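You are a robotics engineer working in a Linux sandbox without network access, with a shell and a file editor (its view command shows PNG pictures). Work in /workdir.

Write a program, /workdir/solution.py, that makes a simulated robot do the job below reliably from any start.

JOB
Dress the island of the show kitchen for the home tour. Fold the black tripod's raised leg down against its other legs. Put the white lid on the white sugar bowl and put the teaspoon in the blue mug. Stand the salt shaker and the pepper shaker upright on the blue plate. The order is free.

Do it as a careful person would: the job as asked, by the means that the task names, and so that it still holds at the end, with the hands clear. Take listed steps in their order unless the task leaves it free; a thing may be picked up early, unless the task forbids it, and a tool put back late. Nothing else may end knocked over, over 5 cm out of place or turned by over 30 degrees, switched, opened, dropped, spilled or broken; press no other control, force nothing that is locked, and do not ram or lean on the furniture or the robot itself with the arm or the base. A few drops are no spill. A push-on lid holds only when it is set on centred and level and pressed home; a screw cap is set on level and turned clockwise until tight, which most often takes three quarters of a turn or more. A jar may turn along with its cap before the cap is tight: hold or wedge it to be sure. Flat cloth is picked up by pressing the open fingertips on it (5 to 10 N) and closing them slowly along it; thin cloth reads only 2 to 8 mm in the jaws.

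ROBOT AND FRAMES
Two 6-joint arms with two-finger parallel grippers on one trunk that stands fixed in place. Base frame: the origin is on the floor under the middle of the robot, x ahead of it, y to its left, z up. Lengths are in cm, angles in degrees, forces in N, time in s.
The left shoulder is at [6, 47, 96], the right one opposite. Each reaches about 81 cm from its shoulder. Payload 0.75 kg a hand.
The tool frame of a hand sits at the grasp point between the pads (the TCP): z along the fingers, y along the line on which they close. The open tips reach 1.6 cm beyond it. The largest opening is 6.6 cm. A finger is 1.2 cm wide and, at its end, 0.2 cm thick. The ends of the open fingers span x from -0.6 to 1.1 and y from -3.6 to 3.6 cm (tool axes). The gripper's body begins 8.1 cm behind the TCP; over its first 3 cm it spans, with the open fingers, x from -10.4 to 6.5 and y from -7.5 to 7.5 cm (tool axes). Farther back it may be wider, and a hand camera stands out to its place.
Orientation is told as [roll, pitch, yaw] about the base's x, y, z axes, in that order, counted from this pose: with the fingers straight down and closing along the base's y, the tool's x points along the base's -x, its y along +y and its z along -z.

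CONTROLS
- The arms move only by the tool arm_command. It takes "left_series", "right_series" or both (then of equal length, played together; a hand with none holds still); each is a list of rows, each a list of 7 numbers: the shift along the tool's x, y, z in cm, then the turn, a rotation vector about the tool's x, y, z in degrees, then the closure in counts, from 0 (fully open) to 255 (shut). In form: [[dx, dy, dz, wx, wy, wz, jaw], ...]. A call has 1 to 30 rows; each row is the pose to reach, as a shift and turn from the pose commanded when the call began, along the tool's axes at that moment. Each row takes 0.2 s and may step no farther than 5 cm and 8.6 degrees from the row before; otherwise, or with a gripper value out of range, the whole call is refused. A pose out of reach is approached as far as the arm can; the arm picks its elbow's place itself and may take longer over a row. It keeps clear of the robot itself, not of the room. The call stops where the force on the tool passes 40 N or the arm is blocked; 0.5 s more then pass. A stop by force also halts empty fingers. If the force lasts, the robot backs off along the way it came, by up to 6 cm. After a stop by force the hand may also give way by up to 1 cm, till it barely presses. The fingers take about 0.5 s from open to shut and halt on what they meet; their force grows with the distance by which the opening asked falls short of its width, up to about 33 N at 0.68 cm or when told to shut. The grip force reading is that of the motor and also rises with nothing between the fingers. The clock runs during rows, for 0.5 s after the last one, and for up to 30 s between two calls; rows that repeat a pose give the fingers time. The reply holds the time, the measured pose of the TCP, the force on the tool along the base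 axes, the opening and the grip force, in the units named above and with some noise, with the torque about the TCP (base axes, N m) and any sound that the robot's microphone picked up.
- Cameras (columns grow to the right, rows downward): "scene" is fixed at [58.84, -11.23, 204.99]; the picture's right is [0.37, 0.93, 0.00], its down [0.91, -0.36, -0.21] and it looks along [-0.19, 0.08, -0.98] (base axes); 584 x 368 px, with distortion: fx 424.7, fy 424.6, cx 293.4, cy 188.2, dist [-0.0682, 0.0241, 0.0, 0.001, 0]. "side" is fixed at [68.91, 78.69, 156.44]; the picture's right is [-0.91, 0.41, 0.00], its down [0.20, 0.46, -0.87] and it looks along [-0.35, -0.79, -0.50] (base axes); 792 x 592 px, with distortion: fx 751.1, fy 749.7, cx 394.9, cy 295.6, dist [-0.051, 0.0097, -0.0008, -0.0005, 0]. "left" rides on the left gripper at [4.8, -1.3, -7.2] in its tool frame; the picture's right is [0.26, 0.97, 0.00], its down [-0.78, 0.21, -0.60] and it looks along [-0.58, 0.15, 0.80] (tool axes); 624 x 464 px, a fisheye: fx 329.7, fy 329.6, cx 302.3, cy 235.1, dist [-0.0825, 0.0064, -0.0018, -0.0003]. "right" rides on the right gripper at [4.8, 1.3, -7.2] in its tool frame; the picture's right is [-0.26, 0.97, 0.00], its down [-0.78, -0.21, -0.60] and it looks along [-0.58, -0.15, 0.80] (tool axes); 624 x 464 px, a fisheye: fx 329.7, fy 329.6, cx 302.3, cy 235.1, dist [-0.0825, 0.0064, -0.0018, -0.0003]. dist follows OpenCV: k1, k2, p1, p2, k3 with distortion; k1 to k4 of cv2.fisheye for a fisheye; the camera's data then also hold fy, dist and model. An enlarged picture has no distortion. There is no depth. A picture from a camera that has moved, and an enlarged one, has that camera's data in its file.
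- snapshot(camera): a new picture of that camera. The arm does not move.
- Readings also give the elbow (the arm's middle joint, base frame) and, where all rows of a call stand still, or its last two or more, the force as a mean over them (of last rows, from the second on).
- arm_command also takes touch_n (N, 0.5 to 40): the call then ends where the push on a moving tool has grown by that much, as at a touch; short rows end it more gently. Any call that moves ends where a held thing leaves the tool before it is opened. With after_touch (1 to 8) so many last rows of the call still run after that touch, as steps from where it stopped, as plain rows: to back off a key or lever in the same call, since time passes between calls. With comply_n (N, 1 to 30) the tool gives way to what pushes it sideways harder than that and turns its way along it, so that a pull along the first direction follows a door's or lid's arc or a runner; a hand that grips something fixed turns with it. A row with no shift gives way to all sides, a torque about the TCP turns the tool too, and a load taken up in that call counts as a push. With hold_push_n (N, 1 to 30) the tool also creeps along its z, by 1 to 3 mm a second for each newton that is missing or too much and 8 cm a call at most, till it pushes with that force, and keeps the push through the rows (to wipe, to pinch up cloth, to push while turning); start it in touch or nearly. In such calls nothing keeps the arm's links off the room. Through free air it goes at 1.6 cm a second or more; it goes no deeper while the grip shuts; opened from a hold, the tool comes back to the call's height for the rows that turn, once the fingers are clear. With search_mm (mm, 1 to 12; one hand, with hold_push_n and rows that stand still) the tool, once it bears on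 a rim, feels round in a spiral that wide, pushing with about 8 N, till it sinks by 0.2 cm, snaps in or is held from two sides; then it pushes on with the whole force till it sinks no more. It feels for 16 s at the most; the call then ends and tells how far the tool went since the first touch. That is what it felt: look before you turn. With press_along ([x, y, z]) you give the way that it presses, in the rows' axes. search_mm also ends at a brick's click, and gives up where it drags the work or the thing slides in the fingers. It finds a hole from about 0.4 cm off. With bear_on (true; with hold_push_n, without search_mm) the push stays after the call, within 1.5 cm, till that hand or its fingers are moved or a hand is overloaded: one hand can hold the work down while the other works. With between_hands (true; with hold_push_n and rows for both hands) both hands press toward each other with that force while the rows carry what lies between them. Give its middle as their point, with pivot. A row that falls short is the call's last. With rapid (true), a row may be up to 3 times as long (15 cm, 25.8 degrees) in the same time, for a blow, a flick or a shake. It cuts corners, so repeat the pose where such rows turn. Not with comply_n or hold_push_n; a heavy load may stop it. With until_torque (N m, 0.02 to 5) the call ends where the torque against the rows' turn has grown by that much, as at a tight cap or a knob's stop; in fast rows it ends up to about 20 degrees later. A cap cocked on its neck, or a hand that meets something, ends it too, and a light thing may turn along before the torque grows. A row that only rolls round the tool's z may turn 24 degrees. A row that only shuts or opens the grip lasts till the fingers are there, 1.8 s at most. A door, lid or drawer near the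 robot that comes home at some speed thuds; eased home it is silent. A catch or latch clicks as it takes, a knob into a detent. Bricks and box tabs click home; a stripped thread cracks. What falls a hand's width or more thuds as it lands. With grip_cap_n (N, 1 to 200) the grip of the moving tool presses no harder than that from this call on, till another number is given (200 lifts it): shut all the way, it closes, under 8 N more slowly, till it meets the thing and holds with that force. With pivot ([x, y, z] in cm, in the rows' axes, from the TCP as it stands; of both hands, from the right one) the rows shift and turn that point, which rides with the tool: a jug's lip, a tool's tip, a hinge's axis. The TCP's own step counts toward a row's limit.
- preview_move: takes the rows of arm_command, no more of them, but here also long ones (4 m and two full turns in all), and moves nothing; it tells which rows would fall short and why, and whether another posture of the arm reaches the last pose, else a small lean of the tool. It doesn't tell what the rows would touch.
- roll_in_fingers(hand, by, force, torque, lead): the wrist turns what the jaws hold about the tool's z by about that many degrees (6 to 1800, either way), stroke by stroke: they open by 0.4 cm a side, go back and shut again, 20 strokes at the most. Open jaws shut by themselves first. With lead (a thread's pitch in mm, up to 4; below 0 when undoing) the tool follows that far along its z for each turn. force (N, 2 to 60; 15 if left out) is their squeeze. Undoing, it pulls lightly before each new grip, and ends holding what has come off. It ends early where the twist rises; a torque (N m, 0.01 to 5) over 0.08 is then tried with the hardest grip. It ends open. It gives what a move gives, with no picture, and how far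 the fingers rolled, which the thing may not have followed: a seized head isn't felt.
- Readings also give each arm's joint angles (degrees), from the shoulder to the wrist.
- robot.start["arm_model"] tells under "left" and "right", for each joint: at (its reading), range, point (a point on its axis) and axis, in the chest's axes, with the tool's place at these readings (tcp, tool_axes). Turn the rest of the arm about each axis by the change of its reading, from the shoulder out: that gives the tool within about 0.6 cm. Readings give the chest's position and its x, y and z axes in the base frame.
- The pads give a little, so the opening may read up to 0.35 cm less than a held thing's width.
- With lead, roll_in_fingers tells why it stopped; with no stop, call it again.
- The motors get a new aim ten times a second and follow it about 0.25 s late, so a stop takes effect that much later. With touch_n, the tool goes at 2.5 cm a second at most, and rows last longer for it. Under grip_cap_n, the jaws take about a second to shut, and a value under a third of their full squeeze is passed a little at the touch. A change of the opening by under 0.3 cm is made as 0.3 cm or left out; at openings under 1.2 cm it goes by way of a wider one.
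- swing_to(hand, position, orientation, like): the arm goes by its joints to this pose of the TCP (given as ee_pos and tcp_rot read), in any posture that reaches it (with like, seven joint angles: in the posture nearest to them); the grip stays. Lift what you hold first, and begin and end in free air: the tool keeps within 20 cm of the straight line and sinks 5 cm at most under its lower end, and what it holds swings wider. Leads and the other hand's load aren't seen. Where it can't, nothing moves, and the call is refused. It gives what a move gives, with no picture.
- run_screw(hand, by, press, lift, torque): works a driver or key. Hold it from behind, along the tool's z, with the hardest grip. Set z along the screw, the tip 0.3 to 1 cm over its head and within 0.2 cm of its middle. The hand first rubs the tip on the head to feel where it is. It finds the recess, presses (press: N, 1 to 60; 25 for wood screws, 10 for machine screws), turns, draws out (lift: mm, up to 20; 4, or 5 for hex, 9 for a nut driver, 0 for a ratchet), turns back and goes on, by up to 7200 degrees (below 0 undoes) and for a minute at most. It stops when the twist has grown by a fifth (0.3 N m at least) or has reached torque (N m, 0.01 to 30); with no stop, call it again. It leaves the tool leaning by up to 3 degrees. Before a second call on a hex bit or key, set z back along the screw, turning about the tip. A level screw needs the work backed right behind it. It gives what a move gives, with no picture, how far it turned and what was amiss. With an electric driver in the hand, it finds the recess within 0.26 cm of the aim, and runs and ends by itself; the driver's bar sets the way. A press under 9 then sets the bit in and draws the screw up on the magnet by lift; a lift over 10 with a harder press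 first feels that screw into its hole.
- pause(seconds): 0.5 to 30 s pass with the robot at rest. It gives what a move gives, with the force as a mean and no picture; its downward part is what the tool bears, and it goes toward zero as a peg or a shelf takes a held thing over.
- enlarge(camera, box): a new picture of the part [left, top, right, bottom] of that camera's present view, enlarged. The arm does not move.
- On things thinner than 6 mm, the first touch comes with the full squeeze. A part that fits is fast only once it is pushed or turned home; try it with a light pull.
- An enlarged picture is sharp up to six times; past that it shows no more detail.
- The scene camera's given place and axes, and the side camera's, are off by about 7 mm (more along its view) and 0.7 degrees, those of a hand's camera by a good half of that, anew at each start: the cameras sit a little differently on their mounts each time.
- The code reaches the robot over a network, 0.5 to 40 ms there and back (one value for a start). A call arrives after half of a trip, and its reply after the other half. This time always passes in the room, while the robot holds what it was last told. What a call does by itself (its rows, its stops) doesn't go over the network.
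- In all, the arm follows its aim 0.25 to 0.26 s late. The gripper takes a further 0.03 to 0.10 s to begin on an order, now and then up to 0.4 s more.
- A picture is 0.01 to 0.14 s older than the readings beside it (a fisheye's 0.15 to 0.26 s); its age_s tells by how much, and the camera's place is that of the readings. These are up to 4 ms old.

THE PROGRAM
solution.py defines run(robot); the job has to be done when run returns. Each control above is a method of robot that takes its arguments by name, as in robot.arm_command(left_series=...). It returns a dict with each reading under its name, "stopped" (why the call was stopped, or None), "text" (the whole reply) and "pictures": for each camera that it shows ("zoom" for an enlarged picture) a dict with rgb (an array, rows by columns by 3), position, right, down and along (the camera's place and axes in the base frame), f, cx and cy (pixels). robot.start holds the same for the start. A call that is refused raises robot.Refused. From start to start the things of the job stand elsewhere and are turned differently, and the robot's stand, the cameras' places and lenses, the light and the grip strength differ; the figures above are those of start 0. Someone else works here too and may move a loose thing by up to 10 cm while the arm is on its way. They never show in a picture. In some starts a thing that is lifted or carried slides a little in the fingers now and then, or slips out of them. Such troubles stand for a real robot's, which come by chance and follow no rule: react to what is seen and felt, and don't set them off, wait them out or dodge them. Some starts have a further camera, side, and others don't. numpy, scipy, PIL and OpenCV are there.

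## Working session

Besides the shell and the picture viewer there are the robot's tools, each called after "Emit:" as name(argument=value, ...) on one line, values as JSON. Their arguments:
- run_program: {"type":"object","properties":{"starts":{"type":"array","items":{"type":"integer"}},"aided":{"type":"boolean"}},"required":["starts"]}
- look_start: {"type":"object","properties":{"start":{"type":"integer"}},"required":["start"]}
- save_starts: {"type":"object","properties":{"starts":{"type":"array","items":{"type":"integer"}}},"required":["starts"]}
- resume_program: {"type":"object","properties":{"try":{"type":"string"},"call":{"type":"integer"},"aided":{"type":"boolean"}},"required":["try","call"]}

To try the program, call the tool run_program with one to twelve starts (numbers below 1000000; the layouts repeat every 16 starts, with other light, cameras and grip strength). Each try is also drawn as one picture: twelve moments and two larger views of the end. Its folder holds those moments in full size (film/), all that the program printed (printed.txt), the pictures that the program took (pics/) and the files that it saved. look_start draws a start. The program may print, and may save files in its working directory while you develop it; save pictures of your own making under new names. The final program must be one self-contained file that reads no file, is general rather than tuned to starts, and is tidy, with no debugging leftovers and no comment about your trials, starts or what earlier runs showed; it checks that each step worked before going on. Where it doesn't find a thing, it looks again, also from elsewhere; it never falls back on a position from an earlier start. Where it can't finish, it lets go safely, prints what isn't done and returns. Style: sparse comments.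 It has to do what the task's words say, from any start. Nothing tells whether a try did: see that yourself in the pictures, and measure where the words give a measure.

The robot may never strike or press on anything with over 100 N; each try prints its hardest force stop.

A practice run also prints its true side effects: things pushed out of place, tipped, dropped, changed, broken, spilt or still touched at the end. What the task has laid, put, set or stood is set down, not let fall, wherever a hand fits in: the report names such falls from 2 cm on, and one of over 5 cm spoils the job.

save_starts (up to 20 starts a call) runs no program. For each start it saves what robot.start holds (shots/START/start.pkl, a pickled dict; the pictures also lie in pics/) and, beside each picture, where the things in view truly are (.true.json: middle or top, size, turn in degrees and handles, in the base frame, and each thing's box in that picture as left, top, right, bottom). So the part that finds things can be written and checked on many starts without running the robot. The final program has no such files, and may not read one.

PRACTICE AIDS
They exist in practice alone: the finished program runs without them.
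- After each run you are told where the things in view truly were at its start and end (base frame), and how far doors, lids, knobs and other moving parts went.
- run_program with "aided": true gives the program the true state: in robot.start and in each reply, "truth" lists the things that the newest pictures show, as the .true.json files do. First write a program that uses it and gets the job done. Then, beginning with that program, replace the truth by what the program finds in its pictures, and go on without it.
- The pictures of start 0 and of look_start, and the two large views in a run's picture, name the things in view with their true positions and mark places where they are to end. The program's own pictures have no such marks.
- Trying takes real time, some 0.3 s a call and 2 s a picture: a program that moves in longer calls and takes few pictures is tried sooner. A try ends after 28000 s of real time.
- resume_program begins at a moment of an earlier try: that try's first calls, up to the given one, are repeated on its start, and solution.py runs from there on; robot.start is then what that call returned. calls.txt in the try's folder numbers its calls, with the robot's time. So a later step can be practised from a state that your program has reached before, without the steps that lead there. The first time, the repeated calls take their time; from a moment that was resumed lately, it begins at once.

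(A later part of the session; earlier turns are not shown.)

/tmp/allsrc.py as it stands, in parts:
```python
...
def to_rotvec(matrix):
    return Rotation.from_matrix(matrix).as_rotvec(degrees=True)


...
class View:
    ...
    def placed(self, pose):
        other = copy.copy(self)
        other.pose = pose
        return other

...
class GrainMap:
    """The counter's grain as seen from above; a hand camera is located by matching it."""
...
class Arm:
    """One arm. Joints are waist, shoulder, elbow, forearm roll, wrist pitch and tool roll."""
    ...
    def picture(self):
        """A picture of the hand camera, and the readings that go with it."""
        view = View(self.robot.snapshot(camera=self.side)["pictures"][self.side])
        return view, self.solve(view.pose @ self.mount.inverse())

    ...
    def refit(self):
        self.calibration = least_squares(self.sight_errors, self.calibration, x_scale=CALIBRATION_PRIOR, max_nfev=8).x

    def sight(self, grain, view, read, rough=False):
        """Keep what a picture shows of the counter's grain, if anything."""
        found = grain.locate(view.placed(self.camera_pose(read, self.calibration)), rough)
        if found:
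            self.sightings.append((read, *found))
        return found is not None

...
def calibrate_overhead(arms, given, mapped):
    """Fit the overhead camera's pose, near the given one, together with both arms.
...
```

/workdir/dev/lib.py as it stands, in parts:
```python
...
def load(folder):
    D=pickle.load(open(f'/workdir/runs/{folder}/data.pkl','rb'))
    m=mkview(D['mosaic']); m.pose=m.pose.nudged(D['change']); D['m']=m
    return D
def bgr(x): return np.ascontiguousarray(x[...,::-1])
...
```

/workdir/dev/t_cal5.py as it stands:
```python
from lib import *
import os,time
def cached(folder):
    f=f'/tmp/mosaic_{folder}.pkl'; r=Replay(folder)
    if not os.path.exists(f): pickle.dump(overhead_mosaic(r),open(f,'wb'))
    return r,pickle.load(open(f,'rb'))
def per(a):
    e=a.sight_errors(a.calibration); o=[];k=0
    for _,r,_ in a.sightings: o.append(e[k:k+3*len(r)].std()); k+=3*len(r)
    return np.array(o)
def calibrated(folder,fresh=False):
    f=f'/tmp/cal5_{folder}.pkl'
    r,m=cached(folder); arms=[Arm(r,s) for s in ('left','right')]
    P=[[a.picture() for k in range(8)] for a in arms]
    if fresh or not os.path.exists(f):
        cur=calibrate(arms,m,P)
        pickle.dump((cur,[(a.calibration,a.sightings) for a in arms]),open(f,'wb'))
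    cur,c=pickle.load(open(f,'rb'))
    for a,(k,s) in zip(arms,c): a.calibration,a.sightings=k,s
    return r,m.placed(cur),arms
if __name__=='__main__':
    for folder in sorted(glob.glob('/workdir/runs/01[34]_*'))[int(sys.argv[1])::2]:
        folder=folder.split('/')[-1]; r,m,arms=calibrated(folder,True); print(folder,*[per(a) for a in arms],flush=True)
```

```bash
cd /workdir/runs; f(){ grep -v "follow\|jaw" 017_start$1/log.txt | sed 's/np.float64//g; s/'"'"'//g' | cut -c1-250; }; echo == 35; f 35 | head -28; echo == 34; f 34 | sed -n 6,50p
```

```text
== 35
 361/ 145 CALIBRATED [8, 6] [0.51 0.93]
 517/ 145 SURVEY #1 {tripod: None, opening: None, lid: [44.18, -8.45], bowl: [58.35, -4.31], covered: False, mug: [45.66, -27.13], filled: False, spoon: [31.81, -11.11], plate: [62.87, 28.41], shakers: [[45.78, 36.6, 91.5], [44.88, 45.59, 91.5]]}
 638/ 145 SURVEY #2 {tripod: None, opening: None, lid: [44.18, -8.45], bowl: [58.35, -4.31], covered: False, mug: [45.66, -27.13], filled: False, spoon: [31.81, -11.11], plate: [62.87, 28.41], shakers: [[45.78, 36.6, 91.5], [44.88, 45.59, 91.5]]}
 721/ 234 SURVEY #3 {tripod: [40.0, 9.9], opening: 43, lid: None, bowl: None, covered: False, mug: None, filled: False, spoon: None, plate: [62.93, 28.5], shakers: []}
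 737/ 259 HAND SEARCH True
 745/ 259 FOLD left
 755/ 270   confirm tripod #4 [0.67] shift [-0.13  0.23] 0.8
 762/ 274   confirm tripod #5 [0.72] shift [ 0.07 -0.02] 0.1
 909/ 294 SURVEY #6 {tripod: [39.89, 9.87], opening: 3, lid: [44.18, -8.45], bowl: [58.35, -4.31], covered: False, mug: [45.66, -27.13], filled: False, spoon: [31.68, -11.0], plate: [62.87, 28.41], shakers: [[45.78, 36.6, 91.5], [44.88, 45.59, 91.5]]
 914/ 294 PLAN lid bowl (right, (1.1), 54)
 938/ 332   confirm lid #7,8 [0.   0.98] shift [-0.01 -0.03] 0.0
 944/ 335   confirm FAILED lid #9 [-0.01]
1065/ 349 SURVEY #10 {tripod: [39.89, 9.86], opening: 3, lid: [44.18, -8.45], bowl: [58.35, -4.31], covered: False, mug: [45.66, -27.13], filled: False, spoon: [31.68, -11.0], plate: [62.87, 28.41], shakers: [[45.78, 36.6, 91.5], [44.88, 45.59, 91.5]
1072/ 349 PLAN lid bowl (right, (1.1), 54)
1095/ 386   confirm lid #11,12 [-0.02  0.98] shift [0. 0.] 0.0
1101/ 389   confirm FAILED lid #13 [-0.]
1237/ 403 SURVEY #14 {tripod: [39.9, 9.86], opening: 3, lid: [44.18, -8.45], bowl: [58.35, -4.31], covered: False, mug: [45.66, -27.13], filled: False, spoon: [31.85, -11.01], plate: [62.87, 28.41], shakers: [[45.78, 36.6, 91.5], [44.88, 45.59, 91.5]
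1241/ 403 PLAN lid bowl (right, (1.1), 54)
1266/ 440   confirm lid #15,16 [0.01 0.98] shift [ 0.01 -0.05] 0.0
1271/ 443   confirm FAILED lid #17 [-0.03]
1366/ 458 SURVEY #18 {tripod: [39.89, 9.87], opening: 3, lid: [44.18, -8.45], bowl: [58.35, -4.31], covered: False, mug: [45.71, -27.12], filled: False, spoon: [31.85, -11.01], plate: [62.87, 28.41], shakers: [[45.78, 36.6, 91.5], [44.88, 45.59, 91.5
1372/ 458 PLAN lid bowl (right, (1.1), 54)
1396/ 493   confirm lid #19,20 [0.   0.98] shift [-0.01 -0.03] 0.0
1404/ 498   confirm FAILED lid #21 [-0.]
1534/ 513 SURVEY #22 {tripod: [39.88, 9.86], opening: 3, lid: [44.18, -8.45], bowl: [58.35, -4.31], covered: False, mug: [45.71, -27.12], filled: False, spoon: [31.85, -11.03], plate: [62.87, 28.41], shakers: [[45.78, 36.6, 91.5], [44.88, 45.59, 91.5
1539/ 513 PLAN lid bowl (right, (1.1), 54)
1561/ 549   confirm lid #23,24 [0.01 0.98] shift [-0.01 -0.02] 0.0
1568/ 555   confirm FAILED lid #25 [0.]
== 34
 674/ 245 SURVEY #4 {tripod: [50.18, 0.39], opening: 1, lid: [56.92, -12.38], bowl: [72.0, -12.02], covered: False, mug: [51.08, -35.16], filled: False, spoon: [43.18, -11.88], plate: [66.03, 28.25], shakers: [[48.67, 18.06, 91.5], [47.99, 27.64, 91.
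 677/ 245 PLAN lid bowl (right, (5.4), 60)
 699/ 280   confirm lid #5,6 [0.69 0.96] shift [0.09 0.02] 0.0
 707/ 283   confirm lid #7 [0.72] shift [ 0.04 -0.02] 0.0
 714/ 286   confirm lid #8 [0.68] shift [-0.09 -0.01] 0.0
 730/ 291   held lid #9,10 [-0.    0.95] -> [0.73 0.97] moved [ 0.02 -0.02 -0.39] turn 0.0 at [ 56.96 -12.55  92.86] axis [-0.   -0.01  1.  ] gap 1.84
 730/ 291 DELIVER [ 72.   -12.02  97.55] 4.1 17
 773/ 316   held lid #11,12 [0.04 0.2 ] -> [0.69 0.63] moved [ 0.11  0.13 -0.78] turn 1.4 at [ 72.21 -11.9   99.33] axis [-0.06 -0.03  1.  ] gap 1.82
 773/ 316   SET_DOWN False apart 1.79
 773/ 316 DELIVER [ 72.   -12.02  97.55] 4.5 3
 792/ 320   held lid #13,14 [0.7  0.68] -> [0.74 0.97] moved [-0.16 -0.15  0.04] turn 0.0 at [ 71.94 -11.92 100.41] axis [-0.06 -0.04  1.  ] gap 1.82
 795/ 320   confirm bowl #15,16 [0.76 0.9 ] shift [-0.15 -0.01] 0.0
 809/ 334 TROUBLE in command the right arm stopped: stopped in row 5 (right hand): the held thing left the tool; the commanded pose is now the measured one
 950/ 360 SURVEY #17 {tripod: [50.19, 0.39], opening: 1, lid: [71.83, -11.96], bowl: [71.83, -11.99], covered: False, mug: [51.1, -35.17], filled: False, spoon: [43.18, -11.88], plate: [66.04, 28.25], shakers: [[48.67, 18.06, 91.5], [47.99, 27.64, 91
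 952/ 360 PLAN lid bowl (right, (6.5), 64)
 976/ 397   confirm lid #18,19 [0.13 0.78] shift [-0.18  0.04] 0.0
 984/ 404   confirm FAILED lid #20 [0.1]
1130/ 421 SURVEY #21 {tripod: [50.17, 0.38], opening: 1, lid: [71.83, -11.96], bowl: [71.83, -11.99], covered: False, mug: [51.08, -35.16], filled: False, spoon: [43.18, -11.88], plate: [66.03, 28.25], shakers: [[48.67, 18.06, 91.5], [47.99, 27.64, 9
1132/ 421 PLAN lid bowl (right, (6.5), 64)
1158/ 457   confirm lid #22,23 [0.16 0.78] shift [-0.12  0.01] 0.0
1168/ 466   confirm FAILED lid #24 [0.1]
1291/ 483 SURVEY #25 {tripod: [50.26, 0.44], opening: 1, lid: [71.83, -11.96], bowl: [71.83, -11.99], covered: False, mug: [51.08, -35.16], filled: False, spoon: [43.18, -11.88], plate: [66.04, 28.25], shakers: [[48.67, 18.06, 91.5], [47.99, 27.64, 9
1292/ 483 PLAN lid bowl (right, (6.5), 64)
1319/ 519   confirm lid #26,27 [0.3  0.78] shift [-0.19  0.04] 0.0
1327/ 525   confirm FAILED lid #28 [-0.04]
1470/ 542 SURVEY #29 {tripod: [50.18, 0.39], opening: 1, lid: [71.83, -11.96], bowl: [71.83, -11.99], covered: False, mug: [51.08, -35.16], filled: False, spoon: [43.18, -11.88], plate: [66.03, 28.25], shakers: [[48.67, 18.06, 91.5], [47.99, 27.64, 9
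1471/ 542 PLAN lid bowl (right, (6.5), 64)
1499/ 579   confirm lid #30,31 [0.23 0.79] shift [-0.11  0.03] 0.0
1509/ 585   confirm lid #32 [0.27] shift [-0.08 -0.17] 0.0
1527/ 602   confirm lid #33 [0.33] shift [-0.09 -0.09] 0.0
1548/ 607   held lid #34,35 [0.31 0.41] -> [0.82 0.94] moved [ 0.26  0.21 -0.34] turn 0.0 at [ 71.84 -12.06  99.04] axis [-0.  0.  1.] gap 1.84
1549/ 607 DELIVER [ 71.83 -11.99  97.3 ] 2.3 3
1566/ 612   held lid #36,37 [0.78 0.95] -> [0.81 0.96] moved [-0.03 -0.04  0.  ] turn 0.0 at [ 71.72 -11.97  99.61] axis [-0.    0.01  1.  ] gap 1.84
1569/ 612   confirm bowl #38,39 [0.66 0.87] shift [ 0.01 -0.04] 0.0
1584/ 617   held lid #40,41 [0.78 0.93] -> [0.79 0.94] moved [ 0.04  0.03 -0.02] turn 0.0 at [ 71.75 -11.88  98.38] axis [ 0.01 -0.01  1.  ] gap 1.84
1587/ 617   confirm bowl #42,43 [0.78 0.81] shift [-0.06 -0.1 ] 0.0
1606/ 626   held lid #44,45 [0.68 0.74] -> [0.78 0.82] moved [ 0.05 -0.02  0.02] turn 0.0 at [ 71.95 -12.09  97.27] axis [-0.  0.  1.] gap 1.84
1608/ 626   confirm bowl #46,47 [0.74 0.94] shift [ 0.13 -0.02] 0.0
1608/ 626   SET_DOWN True apart 0.16
1747/ 654 SURVEY #48 {tripod: [50.18, 0.39], opening: 1, lid: None, bowl: [71.89, -12.01], covered: np.True_, mug: [51.1, -35.15], filled: False, spoon: [43.18, -11.88], plate: [66.03, 28.25], shakers: [[48.67, 18.06, 91.5], [47.99, 27.64, 91.5]]}
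1751/ 654 PLAN teaspoon mug (right, (2.0), 35)
1777/ 690   LIE 0 [0.74 0.56]
1778/ 690   confirm teaspoon #49,50 [0.74 0.74] shift [0.01 0.02] 0.7
1785/ 696   confirm teaspoon #51 [0.74] shift [0.12 0.1 ] 0.1
1792/ 700   confirm teaspoon #52 [0.72] shift [-0.05 -0.03] 0.1
```

```bash
cd /workdir/runs; f(){ grep -v "follow\|jaw" 017_start$1/log.txt | sed 's/np.float64//g; s/'"'"'//g' | sed 's/{tripod.*plate/{plate/' | cut -c1-200; }; echo == 31; f 31 | grep -n "PLAN shaker" | head -1; f 31 | sed -n '/PLAN shaker/,$p' | head -50
```

```text
== 31
57:2346/ 876 PLAN shaker plate (left, (1.5), 54)
2346/ 876 PLAN shaker plate (left, (1.5), 54)
2361/ 894   confirm shaker #61,62 [0.59 0.68] shift [0.03 0.06] 0.0
2366/ 898   confirm shaker #63 [0.65] shift [-0.04  0.01] 0.0
2371/ 902   confirm shaker #64 [0.65] shift [0.05 0.01] 0.0
2380/ 908   held shaker #65,66 [0.7  0.26] -> [0.72 0.24] moved [ 0.02 -0.05  0.02] turn 0.0 at [37.01 23.19 93.32] axis [-0.  0.  1.] gap 3.74
2380/ 908 DELIVER [56.68 32.18 92.1 ] 1.3 19
2391/ 915   held shaker #67,68 [0.68 0.39] -> [0.72 0.43] moved [-0.    0.04 -0.03] turn 0.0 at [56.45 32.2  95.83] axis [0.01 0.   1.  ] gap 3.74
2392/ 915   confirm plate #69,70 [0.93 0.51] shift [-0.03  0.03] 0.0
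2400/ 920   held shaker #71,72 [0.71 0.47] -> [0.74 0.5 ] moved [0.   0.03 0.02] turn 0.0 at [56.73 32.22 93.12] axis [ 0. -0.  1.] gap 3.74
2400/ 920   confirm plate #73,74 [0.91 0.53] shift [-0.04  0.05] 0.0
2410/ 928   held shaker #75,76 [0.73 0.45] -> [0.76 0.44] moved [-0.03 -0.04 -0.02] turn 0.0 at [56.75 32.14 92.11] axis [-0. -0.  1.] gap 3.74
2410/ 928   confirm plate #77,78 [0.93 0.52] shift [-0.05  0.06] 0.0
2410/ 928   SET_DOWN True apart 0.08
2452/ 943 SURVEY #79 {plate: [55.23, 29.68], shakers: [[32.27, 30.67, 91.5]]}
2493/ 943 SURVEY #80 {plate: [55.21, 29.68], shakers: [[32.27, 30.67, 91.5]]}
2521/ 988 SURVEY #81 {plate: [55.11, 29.66], shakers: []}
2551/1007 SURVEY #82 {plate: [55.17, 29.72], shakers: []}
2584/1025 SURVEY #83 {plate: [55.21, 29.69], shakers: []}
2614/1051 SURVEY #84 {plate: None, shakers: []}
2642/1070 SURVEY #85 {plate: None, shakers: []}
2671/1089 SURVEY #86 {plate: None, shakers: []}
2702/1109 SURVEY #87 {plate: [55.14, 29.71], shakers: []}
2739/1143 SURVEY #88 {plate: None, shakers: []}
2770/1161 SURVEY #89 {plate: None, shakers: []}
2799/1184 SURVEY #90 {plate: None, shakers: []}
2826/1202 SURVEY #91 {plate: None, shakers: []}
2853/1222 SURVEY #92 {plate: None, shakers: []}
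2880/1240 SURVEY #93 {plate: [55.25, 29.72], shakers: []}
2908/1260 SURVEY #94 {plate: [55.24, 29.56], shakers: []}
2922/1284 HAND SEARCH False
2928/1284 PLAN shaker plate (left, (1.5), 54)
2940/1298   confirm shaker #95,96 [0.67 0.6 ] shift [0.   0.09] 0.0
2943/1302   confirm shaker #97 [0.72] shift [0.03 0.04] 0.0
2948/1306   confirm shaker #98 [0.76] shift [-0.06 -0.06] 0.0
2958/1312   held shaker #99,100 [0.6 0. ] -> [0.82 0.  ] moved [-0.08  0.09 -0.  ] turn 0.0 at [32.1  30.91 92.99] axis [ 0.   -0.01  1.  ] gap 3.74
2958/1312 DELIVER [56.66 32.19 92.1 ] 1.3 21
2969/1320   held shaker #101,102 [0.75 0.49] -> [0.78 0.5 ] moved [-0.04 -0.05  0.01] turn 0.0 at [56.37 32.37 95.71] axis [ 0.01 -0.01  1.  ] gap 3.74
2970/1320   confirm plate #103,104 [0.69 0.45] shift [0.01 0.1 ] 0.0
2980/1327   held shaker #105,106 [0.71 0.51] -> [0.77 0.49] moved [ 0.02 -0.02 -0.02] turn 0.0 at [56.77 32.16 93.29] axis [-0.  0.  1.] gap 3.74
2980/1327   confirm plate #107,108 [0.58 0.53] shift [0.18 0.25] 0.0
2992/1335   held shaker #109,110 [0.77 0.46] -> [0.77 0.48] moved [ 0.03 -0.01  0.01] turn 0.0 at [56.73 32.36 92.11] axis [ 0. -0.  1.] gap 3.74
2992/1335   confirm plate #111,112 [0.59 0.54] shift [0.21 0.27] 0.0
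2992/1335   SET_DOWN True apart 0.18
3038/1352 SURVEY #113 {plate: [56.24, 29.91], shakers: [[61.59, 30.13, 91.5], [57.26, 32.34, 92.1]]}
3081/1352 SURVEY #114 {plate: [56.24, 29.91], shakers: [[61.59, 30.13, 91.5], [57.26, 32.34, 92.1]]}
3117/1404 SURVEY #115 {plate: None, shakers: []}
3150/1428 SURVEY #116 {plate: [56.25, 29.83], shakers: []}
3183/1450 SURVEY #117 {plate: [56.16, 29.86], shakers: []}
3212/1474 SURVEY #118 {plate: None, shakers: []}
3241/1493 SURVEY #119 {plate: None, shakers: []}
```

```bash
cd /workdir/dev; python - <<'EOF'
import cv2,numpy as np
R='/workdir/runs/017_start'
a=cv2.imread(R+'35/s001.jpg')[0:700,200:1400]; b=cv2.imread(R+'31/s079.jpg')[0:700,200:1400]
h=lambda f: cv2.resize(cv2.imread(R+f),(700,520))
top=np.hstack([cv2.resize(a,(1050,612)),cv2.resize(b,(1050,612))]); bot=np.hstack([h('35/v007.jpg'),h('35/v009.jpg'),h('34/v018.jpg')])
cv2.imwrite('/tmp/a.png',np.vstack([top,bot]))
EOF
cd ../runs; for s in 017*; do echo $s $(grep CALIB $s/log.txt | cut -c10-) $(grep -c "HAND SEARCH" $s/log.txt) $(grep SURVEY $s/log.txt | grep -c "'tripod': None"); done; grep "SURVEY\|SEARCH" 017_start31/log.txt | head -24 | sed 's/np.float64//g; s/'"'"'//g' | cut -c1-250 | grep -v "None, bowl: None, covered: False, mug: None"
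```

```text
017_start30 CALIBRATED [8, 7] [0.43 0.38] 0 0
017_start31 CALIBRATED [8, 8] [0.27 0.32] 10 67
017_start32 CALIBRATED [8, 8] [0.29 0.4 ] 0 0
017_start33 CALIBRATED [8, 8] [0.27 0.4 ] 0 0
017_start34 CALIBRATED [8, 8] [0.35 0.36] 0 0
017_start35 CALIBRATED [8, 6] [0.51 0.93] 1 2
017_start36 CALIBRATED [8, 8] [0.7 0.34] 0 0
017_start37 CALIBRATED [8, 8] [0.27 0.34] 0 0
017_start38 CALIBRATED [8, 8] [0.26 0.29] 0 2
017_start39 CALIBRATED [8, 8] [0.38 0.38] 0 0
017_start40 CALIBRATED [8, 8] [0.46 0.37] 0 0
017_start41 CALIBRATED [8, 8] [0.43 0.34] 0 0
 441/ 142 SURVEY #1 {tripod: [40.23, -0.05], opening: 45, lid: [43.6, -11.19], bowl: [61.71, -12.23], covered: False, mug: [43.27, -34.81], filled: False, spoon: [42.36, -21.32], plate: [55.23, 29.67], shakers: [[36.89, 23.18, 91.5], [32.27, 30.67, 9
 611/ 233 SURVEY #4 {tripod: None, opening: None, lid: [43.6, -11.19], bowl: [61.71, -12.23], covered: False, mug: [43.27, -34.81], filled: False, spoon: [42.36, -21.32], plate: [55.23, 29.67], shakers: [[36.89, 23.18, 91.5], [32.22, 30.61, 91.5]]}
 732/ 233 SURVEY #5 {tripod: None, opening: None, lid: [43.6, -11.19], bowl: [61.76, -12.22], covered: False, mug: [43.27, -34.81], filled: False, spoon: [42.36, -21.32], plate: [55.23, 29.67], shakers: [[36.89, 23.18, 91.5], [32.27, 30.67, 91.5]]}
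1226/ 404 HAND SEARCH True
1522/ 482 SURVEY #29 {tripod: None, opening: None, lid: None, bowl: [61.72, -12.22], covered: np.True_, mug: [43.27, -34.81], filled: False, spoon: [42.36, -21.32], plate: [55.23, 29.67], shakers: [[36.9, 23.19, 91.5], [32.27, 30.67, 91.5]]}
1655/ 482 SURVEY #30 {tripod: None, opening: None, lid: None, bowl: [61.72, -12.22], covered: np.True_, mug: [43.27, -34.81], filled: False, spoon: [42.36, -21.32], plate: [55.23, 29.67], shakers: [[36.9, 23.18, 91.5], [32.27, 30.67, 91.5]]}
1996/ 652 HAND SEARCH True
2126/ 721 SURVEY #54 {tripod: None, opening: None, lid: None, bowl: [61.72, -12.22], covered: np.True_, mug: [43.27, -34.81], filled: np.True_, spoon: None, plate: [55.23, 29.67], shakers: [[36.91, 23.18, 91.5], [32.27, 30.67, 91.5]]}
2172/ 721 SURVEY #55 {tripod: None, opening: None, lid: None, bowl: [61.72, -12.22], covered: np.True_, mug: [43.28, -34.82], filled: np.True_, spoon: None, plate: [55.23, 29.67], shakers: [[36.92, 23.18, 91.5], [32.27, 30.67, 91.5]]}
```

View /tmp/a.png

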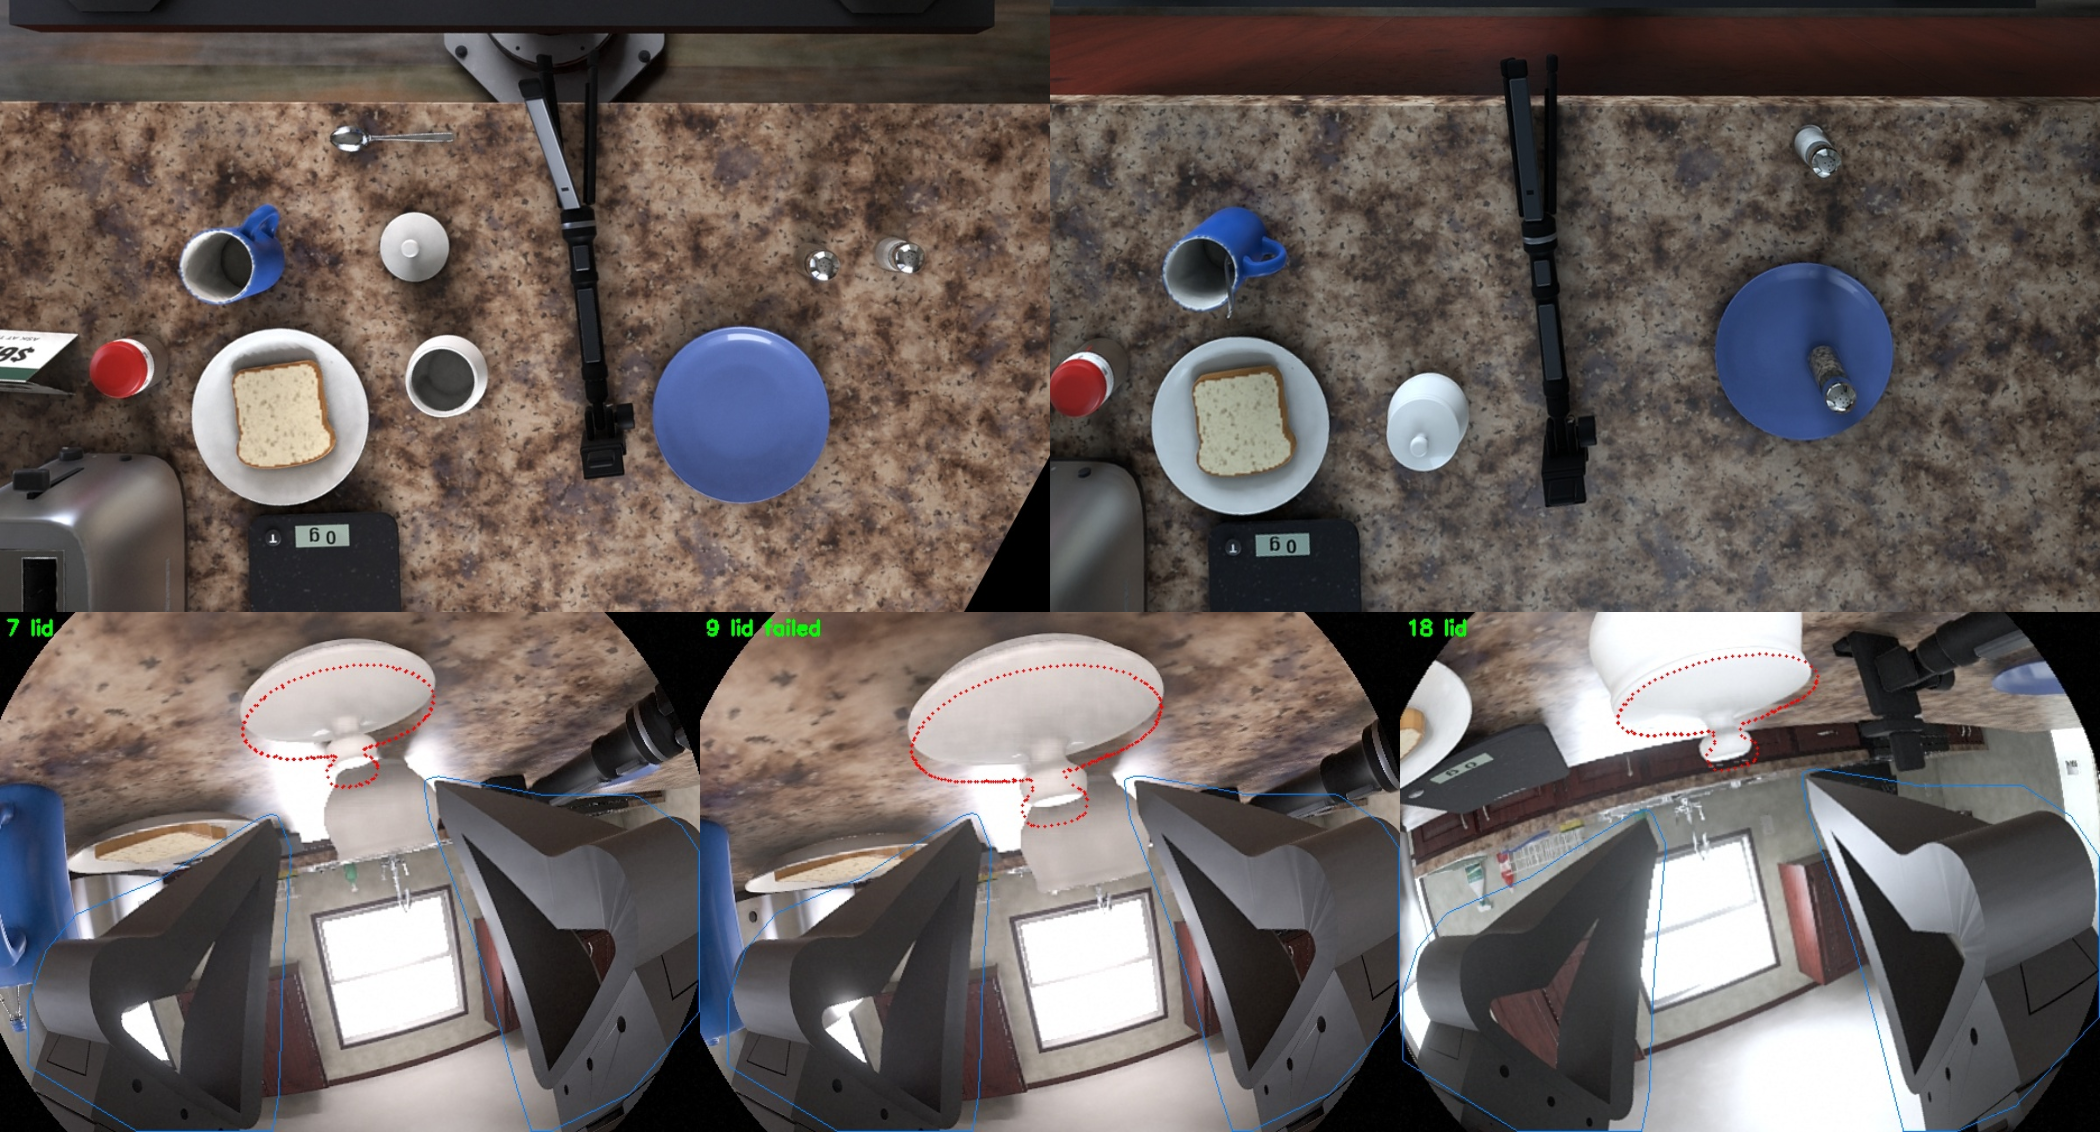

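```bash
cd /workdir/dev; cat > t_tmp.py <<'EOF'
from t_cal5 import *
folder=sys.argv[1]
r,m=cached(folder); arms=[Arm(r,s) for s in ('left','right')]
P=[[a.picture() for k in range(8)] for a in arms]
pose=m.pose
for rough in (True,False,False,True,False):
    grain=GrainMap(m.placed(pose))
    for arm,pics in zip(arms,P):
        arm.sightings=[]; o=[]
        for view,read in pics:
            ok=arm.sight(grain,view,read,rough); o.append(len(arm.sightings[-1][1]) if ok else 0)
            if ok and rough: arm.refit()
        print(rough,arm.side,o)
    pose=calibrate_overhead(arms,m.pose,pose)
    print(pose.p-m.pose.p,to_rotvec(pose.R@m.pose.R.T))
    for a in arms: print(per(a),a.calibration)
ims=[cv2.resize(bgr(v.rgb),None,fx=.6,fy=.6) for v,_ in P[1]]
cv2.imwrite('/tmp/a_%s.png'%folder,np.vstack([np.hstack(ims[:4]),np.hstack(ims[4:])]))
EOF
(python t_tmp.py 017_start35 > /tmp/p0.txt 2>&1 & python t_tmp.py 017_start36 > /tmp/p1.txt 2>&1; wait); cat /tmp/p0.txt; head -10 /tmp/p1.txt; python -c "
import pickle,numpy as np; np.set_printoptions(precision=2,suppress=True,linewidth=170); print(*pickle.load(open('/workdir/runs/017_start35/cal.pkl','rb')),sep='\n')"
```

```text
True left [60, 0, 60, 60, 60, 60, 60, 0]
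True right [60, 0, 0, 60, 60, 60, 60, 32]
[ 1.65  0.02 -0.68] [-0.38  0.29  0.17]
[0.38 0.49 0.45 0.46 0.35 0.52] [-0.9  -0.52  0.48  2.05 -0.58  1.2   0.08 -0.06  0.01  0.23 -0.1   0.07 -0.03  0.28  0.01 -0.01 -0.    0.13]
[0.49 0.54 1.08 0.7  0.65 1.05] [ 0.77  1.43 -3.04 -1.98  0.49  1.27 -0.1   0.62  0.19  0.22 -0.42 -0.52  0.39  0.52  0.02 -0.01 -0.   -0.39]
False left [60, 60, 60, 60, 60, 60, 60, 54]
False right [60, 0, 0, 60, 60, 60, 60, 28]
[ 1.78  0.13 -0.58] [-0.42  0.37  0.2 ]
[0.48 0.32 0.58 0.53 0.41 0.42 0.52 0.54] [-0.87 -0.35 -0.3   1.99 -0.58  1.22  0.07  0.15 -0.3   0.29 -0.08  0.04 -0.02  0.24  0.01 -0.01  0.05  0.18]
[0.54 0.62 1.03 0.69 0.71 0.78] [ 0.85  1.52 -3.24 -2.04  0.48  1.3  -0.12  0.66  0.15  0.24 -0.41 -0.54  0.36  0.53  0.02 -0.01 -0.05 -0.39]
False left [60, 60, 60, 60, 60, 60, 60, 54]
False right [60, 0, 0, 60, 60, 60, 60, 27]
[ 1.84  0.14 -0.6 ] [-0.43  0.41  0.19]
[0.49 0.3  0.57 0.54 0.35 0.37 0.51 0.53] [-0.89 -0.36 -0.32  1.99 -0.56  1.22  0.07  0.16 -0.3   0.3  -0.08  0.04 -0.02  0.23  0.01 -0.01  0.04  0.17]
[0.54 0.58 1.05 0.68 0.72 0.66] [ 0.85  1.41 -3.16 -2.04  0.48  1.31 -0.11  0.65  0.13  0.25 -0.4  -0.53  0.37  0.5   0.02 -0.01 -0.05 -0.41]
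True left [60, 0, 60, 60, 60, 60, 60, 0]
True right [60, 0, 0, 60, 60, 60, 60, 0]
[ 1.05  0.25 -0.52] [-0.56 -0.06  0.2 ]
[0.46 0.38 0.46 0.38 0.32 0.45] [-0.82 -0.37  0.31  2.04 -0.58  1.21  0.06 -0.03 -0.01  0.23 -0.11  0.07 -0.06  0.3   0.01 -0.01 -0.13  0.14]
[0.3  0.29 0.31 0.29 0.3 ] [ 0.64  0.5  -0.86 -2.43  0.67  0.98 -0.04  0.15 -0.   -0.02 -0.41 -0.1   0.23  0.31  0.02 -0.01  0.13  0.04]
False left [60, 60, 60, 60, 60, 60, 60, 54]
False right [60, 46, 32, 60, 60, 60, 60, 46]
[ 1.15  0.25 -0.47] [-0.56  0.02  0.24]
[0.49 0.26 0.53 0.5  0.34 0.34 0.5  0.61] [-0.82 -0.35 -0.38  1.99 -0.59  1.2   0.06  0.17 -0.34  0.28 -0.1   0.03 -0.04  0.28  0.01 -0.01 -0.11  0.18]
[0.41 0.31 0.36 0.3  0.27 0.34 0.33 0.32] [ 0.6   0.4  -0.89 -2.35  0.66  0.89 -0.03  0.17  0.03  0.01 -0.44 -0.1   0.25  0.28  0.02 -0.01  0.11  0.01]
True left [60, 60, 60, 60, 60, 60, 60, 0]
True right [60, 0, 53, 60, 60, 60, 60, 0]
[0.54 0.94 0.04] [-0.02 -0.26 -0.17]
[0.63 0.42 0.32 0.57 0.39 0.51 0.66] [-0.8  -0.01  0.49  3.69  0.08 -2.9   0.02 -0.07  0.2  -0.18  0.06  0.01  0.3   0.29 -0.02  0.   -0.08  0.23]
[0.37 0.18 0.32 0.24 0.3  0.28] [ 0.02 -0.02 -0.22  1.06 -1.56 -1.79  0.01  0.07 -0.14 -0.51 -0.11  0.64 -0.34 -0.37 -0.01 -0.01  0.07  0.03]
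False left [60, 60, 60, 60, 60, 60, 60, 58]
False right [60, 51, 57, 60, 60, 60, 60, 60]
[ 0.64  1.01 -0.1 ] [-0.03 -0.16 -0.07]
[0.79 0.62 0.44 0.66 0.46 0.53 0.66 0.76] [-0.79 -0.43 -0.28  3.58  0.08 -2.91  0.07  0.2  -0.29 -0.16  0.1  -0.09  0.37  0.33 -0.02  0.   -0.1   0.17]
[0.4  0.32 0.3  0.31 0.27 0.39 0.35 0.27] [ 0.1   0.02  0.37  1.02 -1.54 -1.82  0.01 -0.08  0.02 -0.51 -0.13  0.65 -0.37 -0.4  -0.01 -0.01  0.09  0.04]
[-0.88 -0.34 -0.27  1.99 -0.57  1.21  0.07  0.14 -0.28  0.29 -0.09  0.04 -0.02  0.23  0.01 -0.01  0.04  0.18]
[ 0.83  1.46 -3.15 -2.03  0.5   1.28 -0.11  0.64  0.14  0.24 -0.41 -0.52  0.37  0.49  0.02 -0.01 -0.04 -0.38]
```

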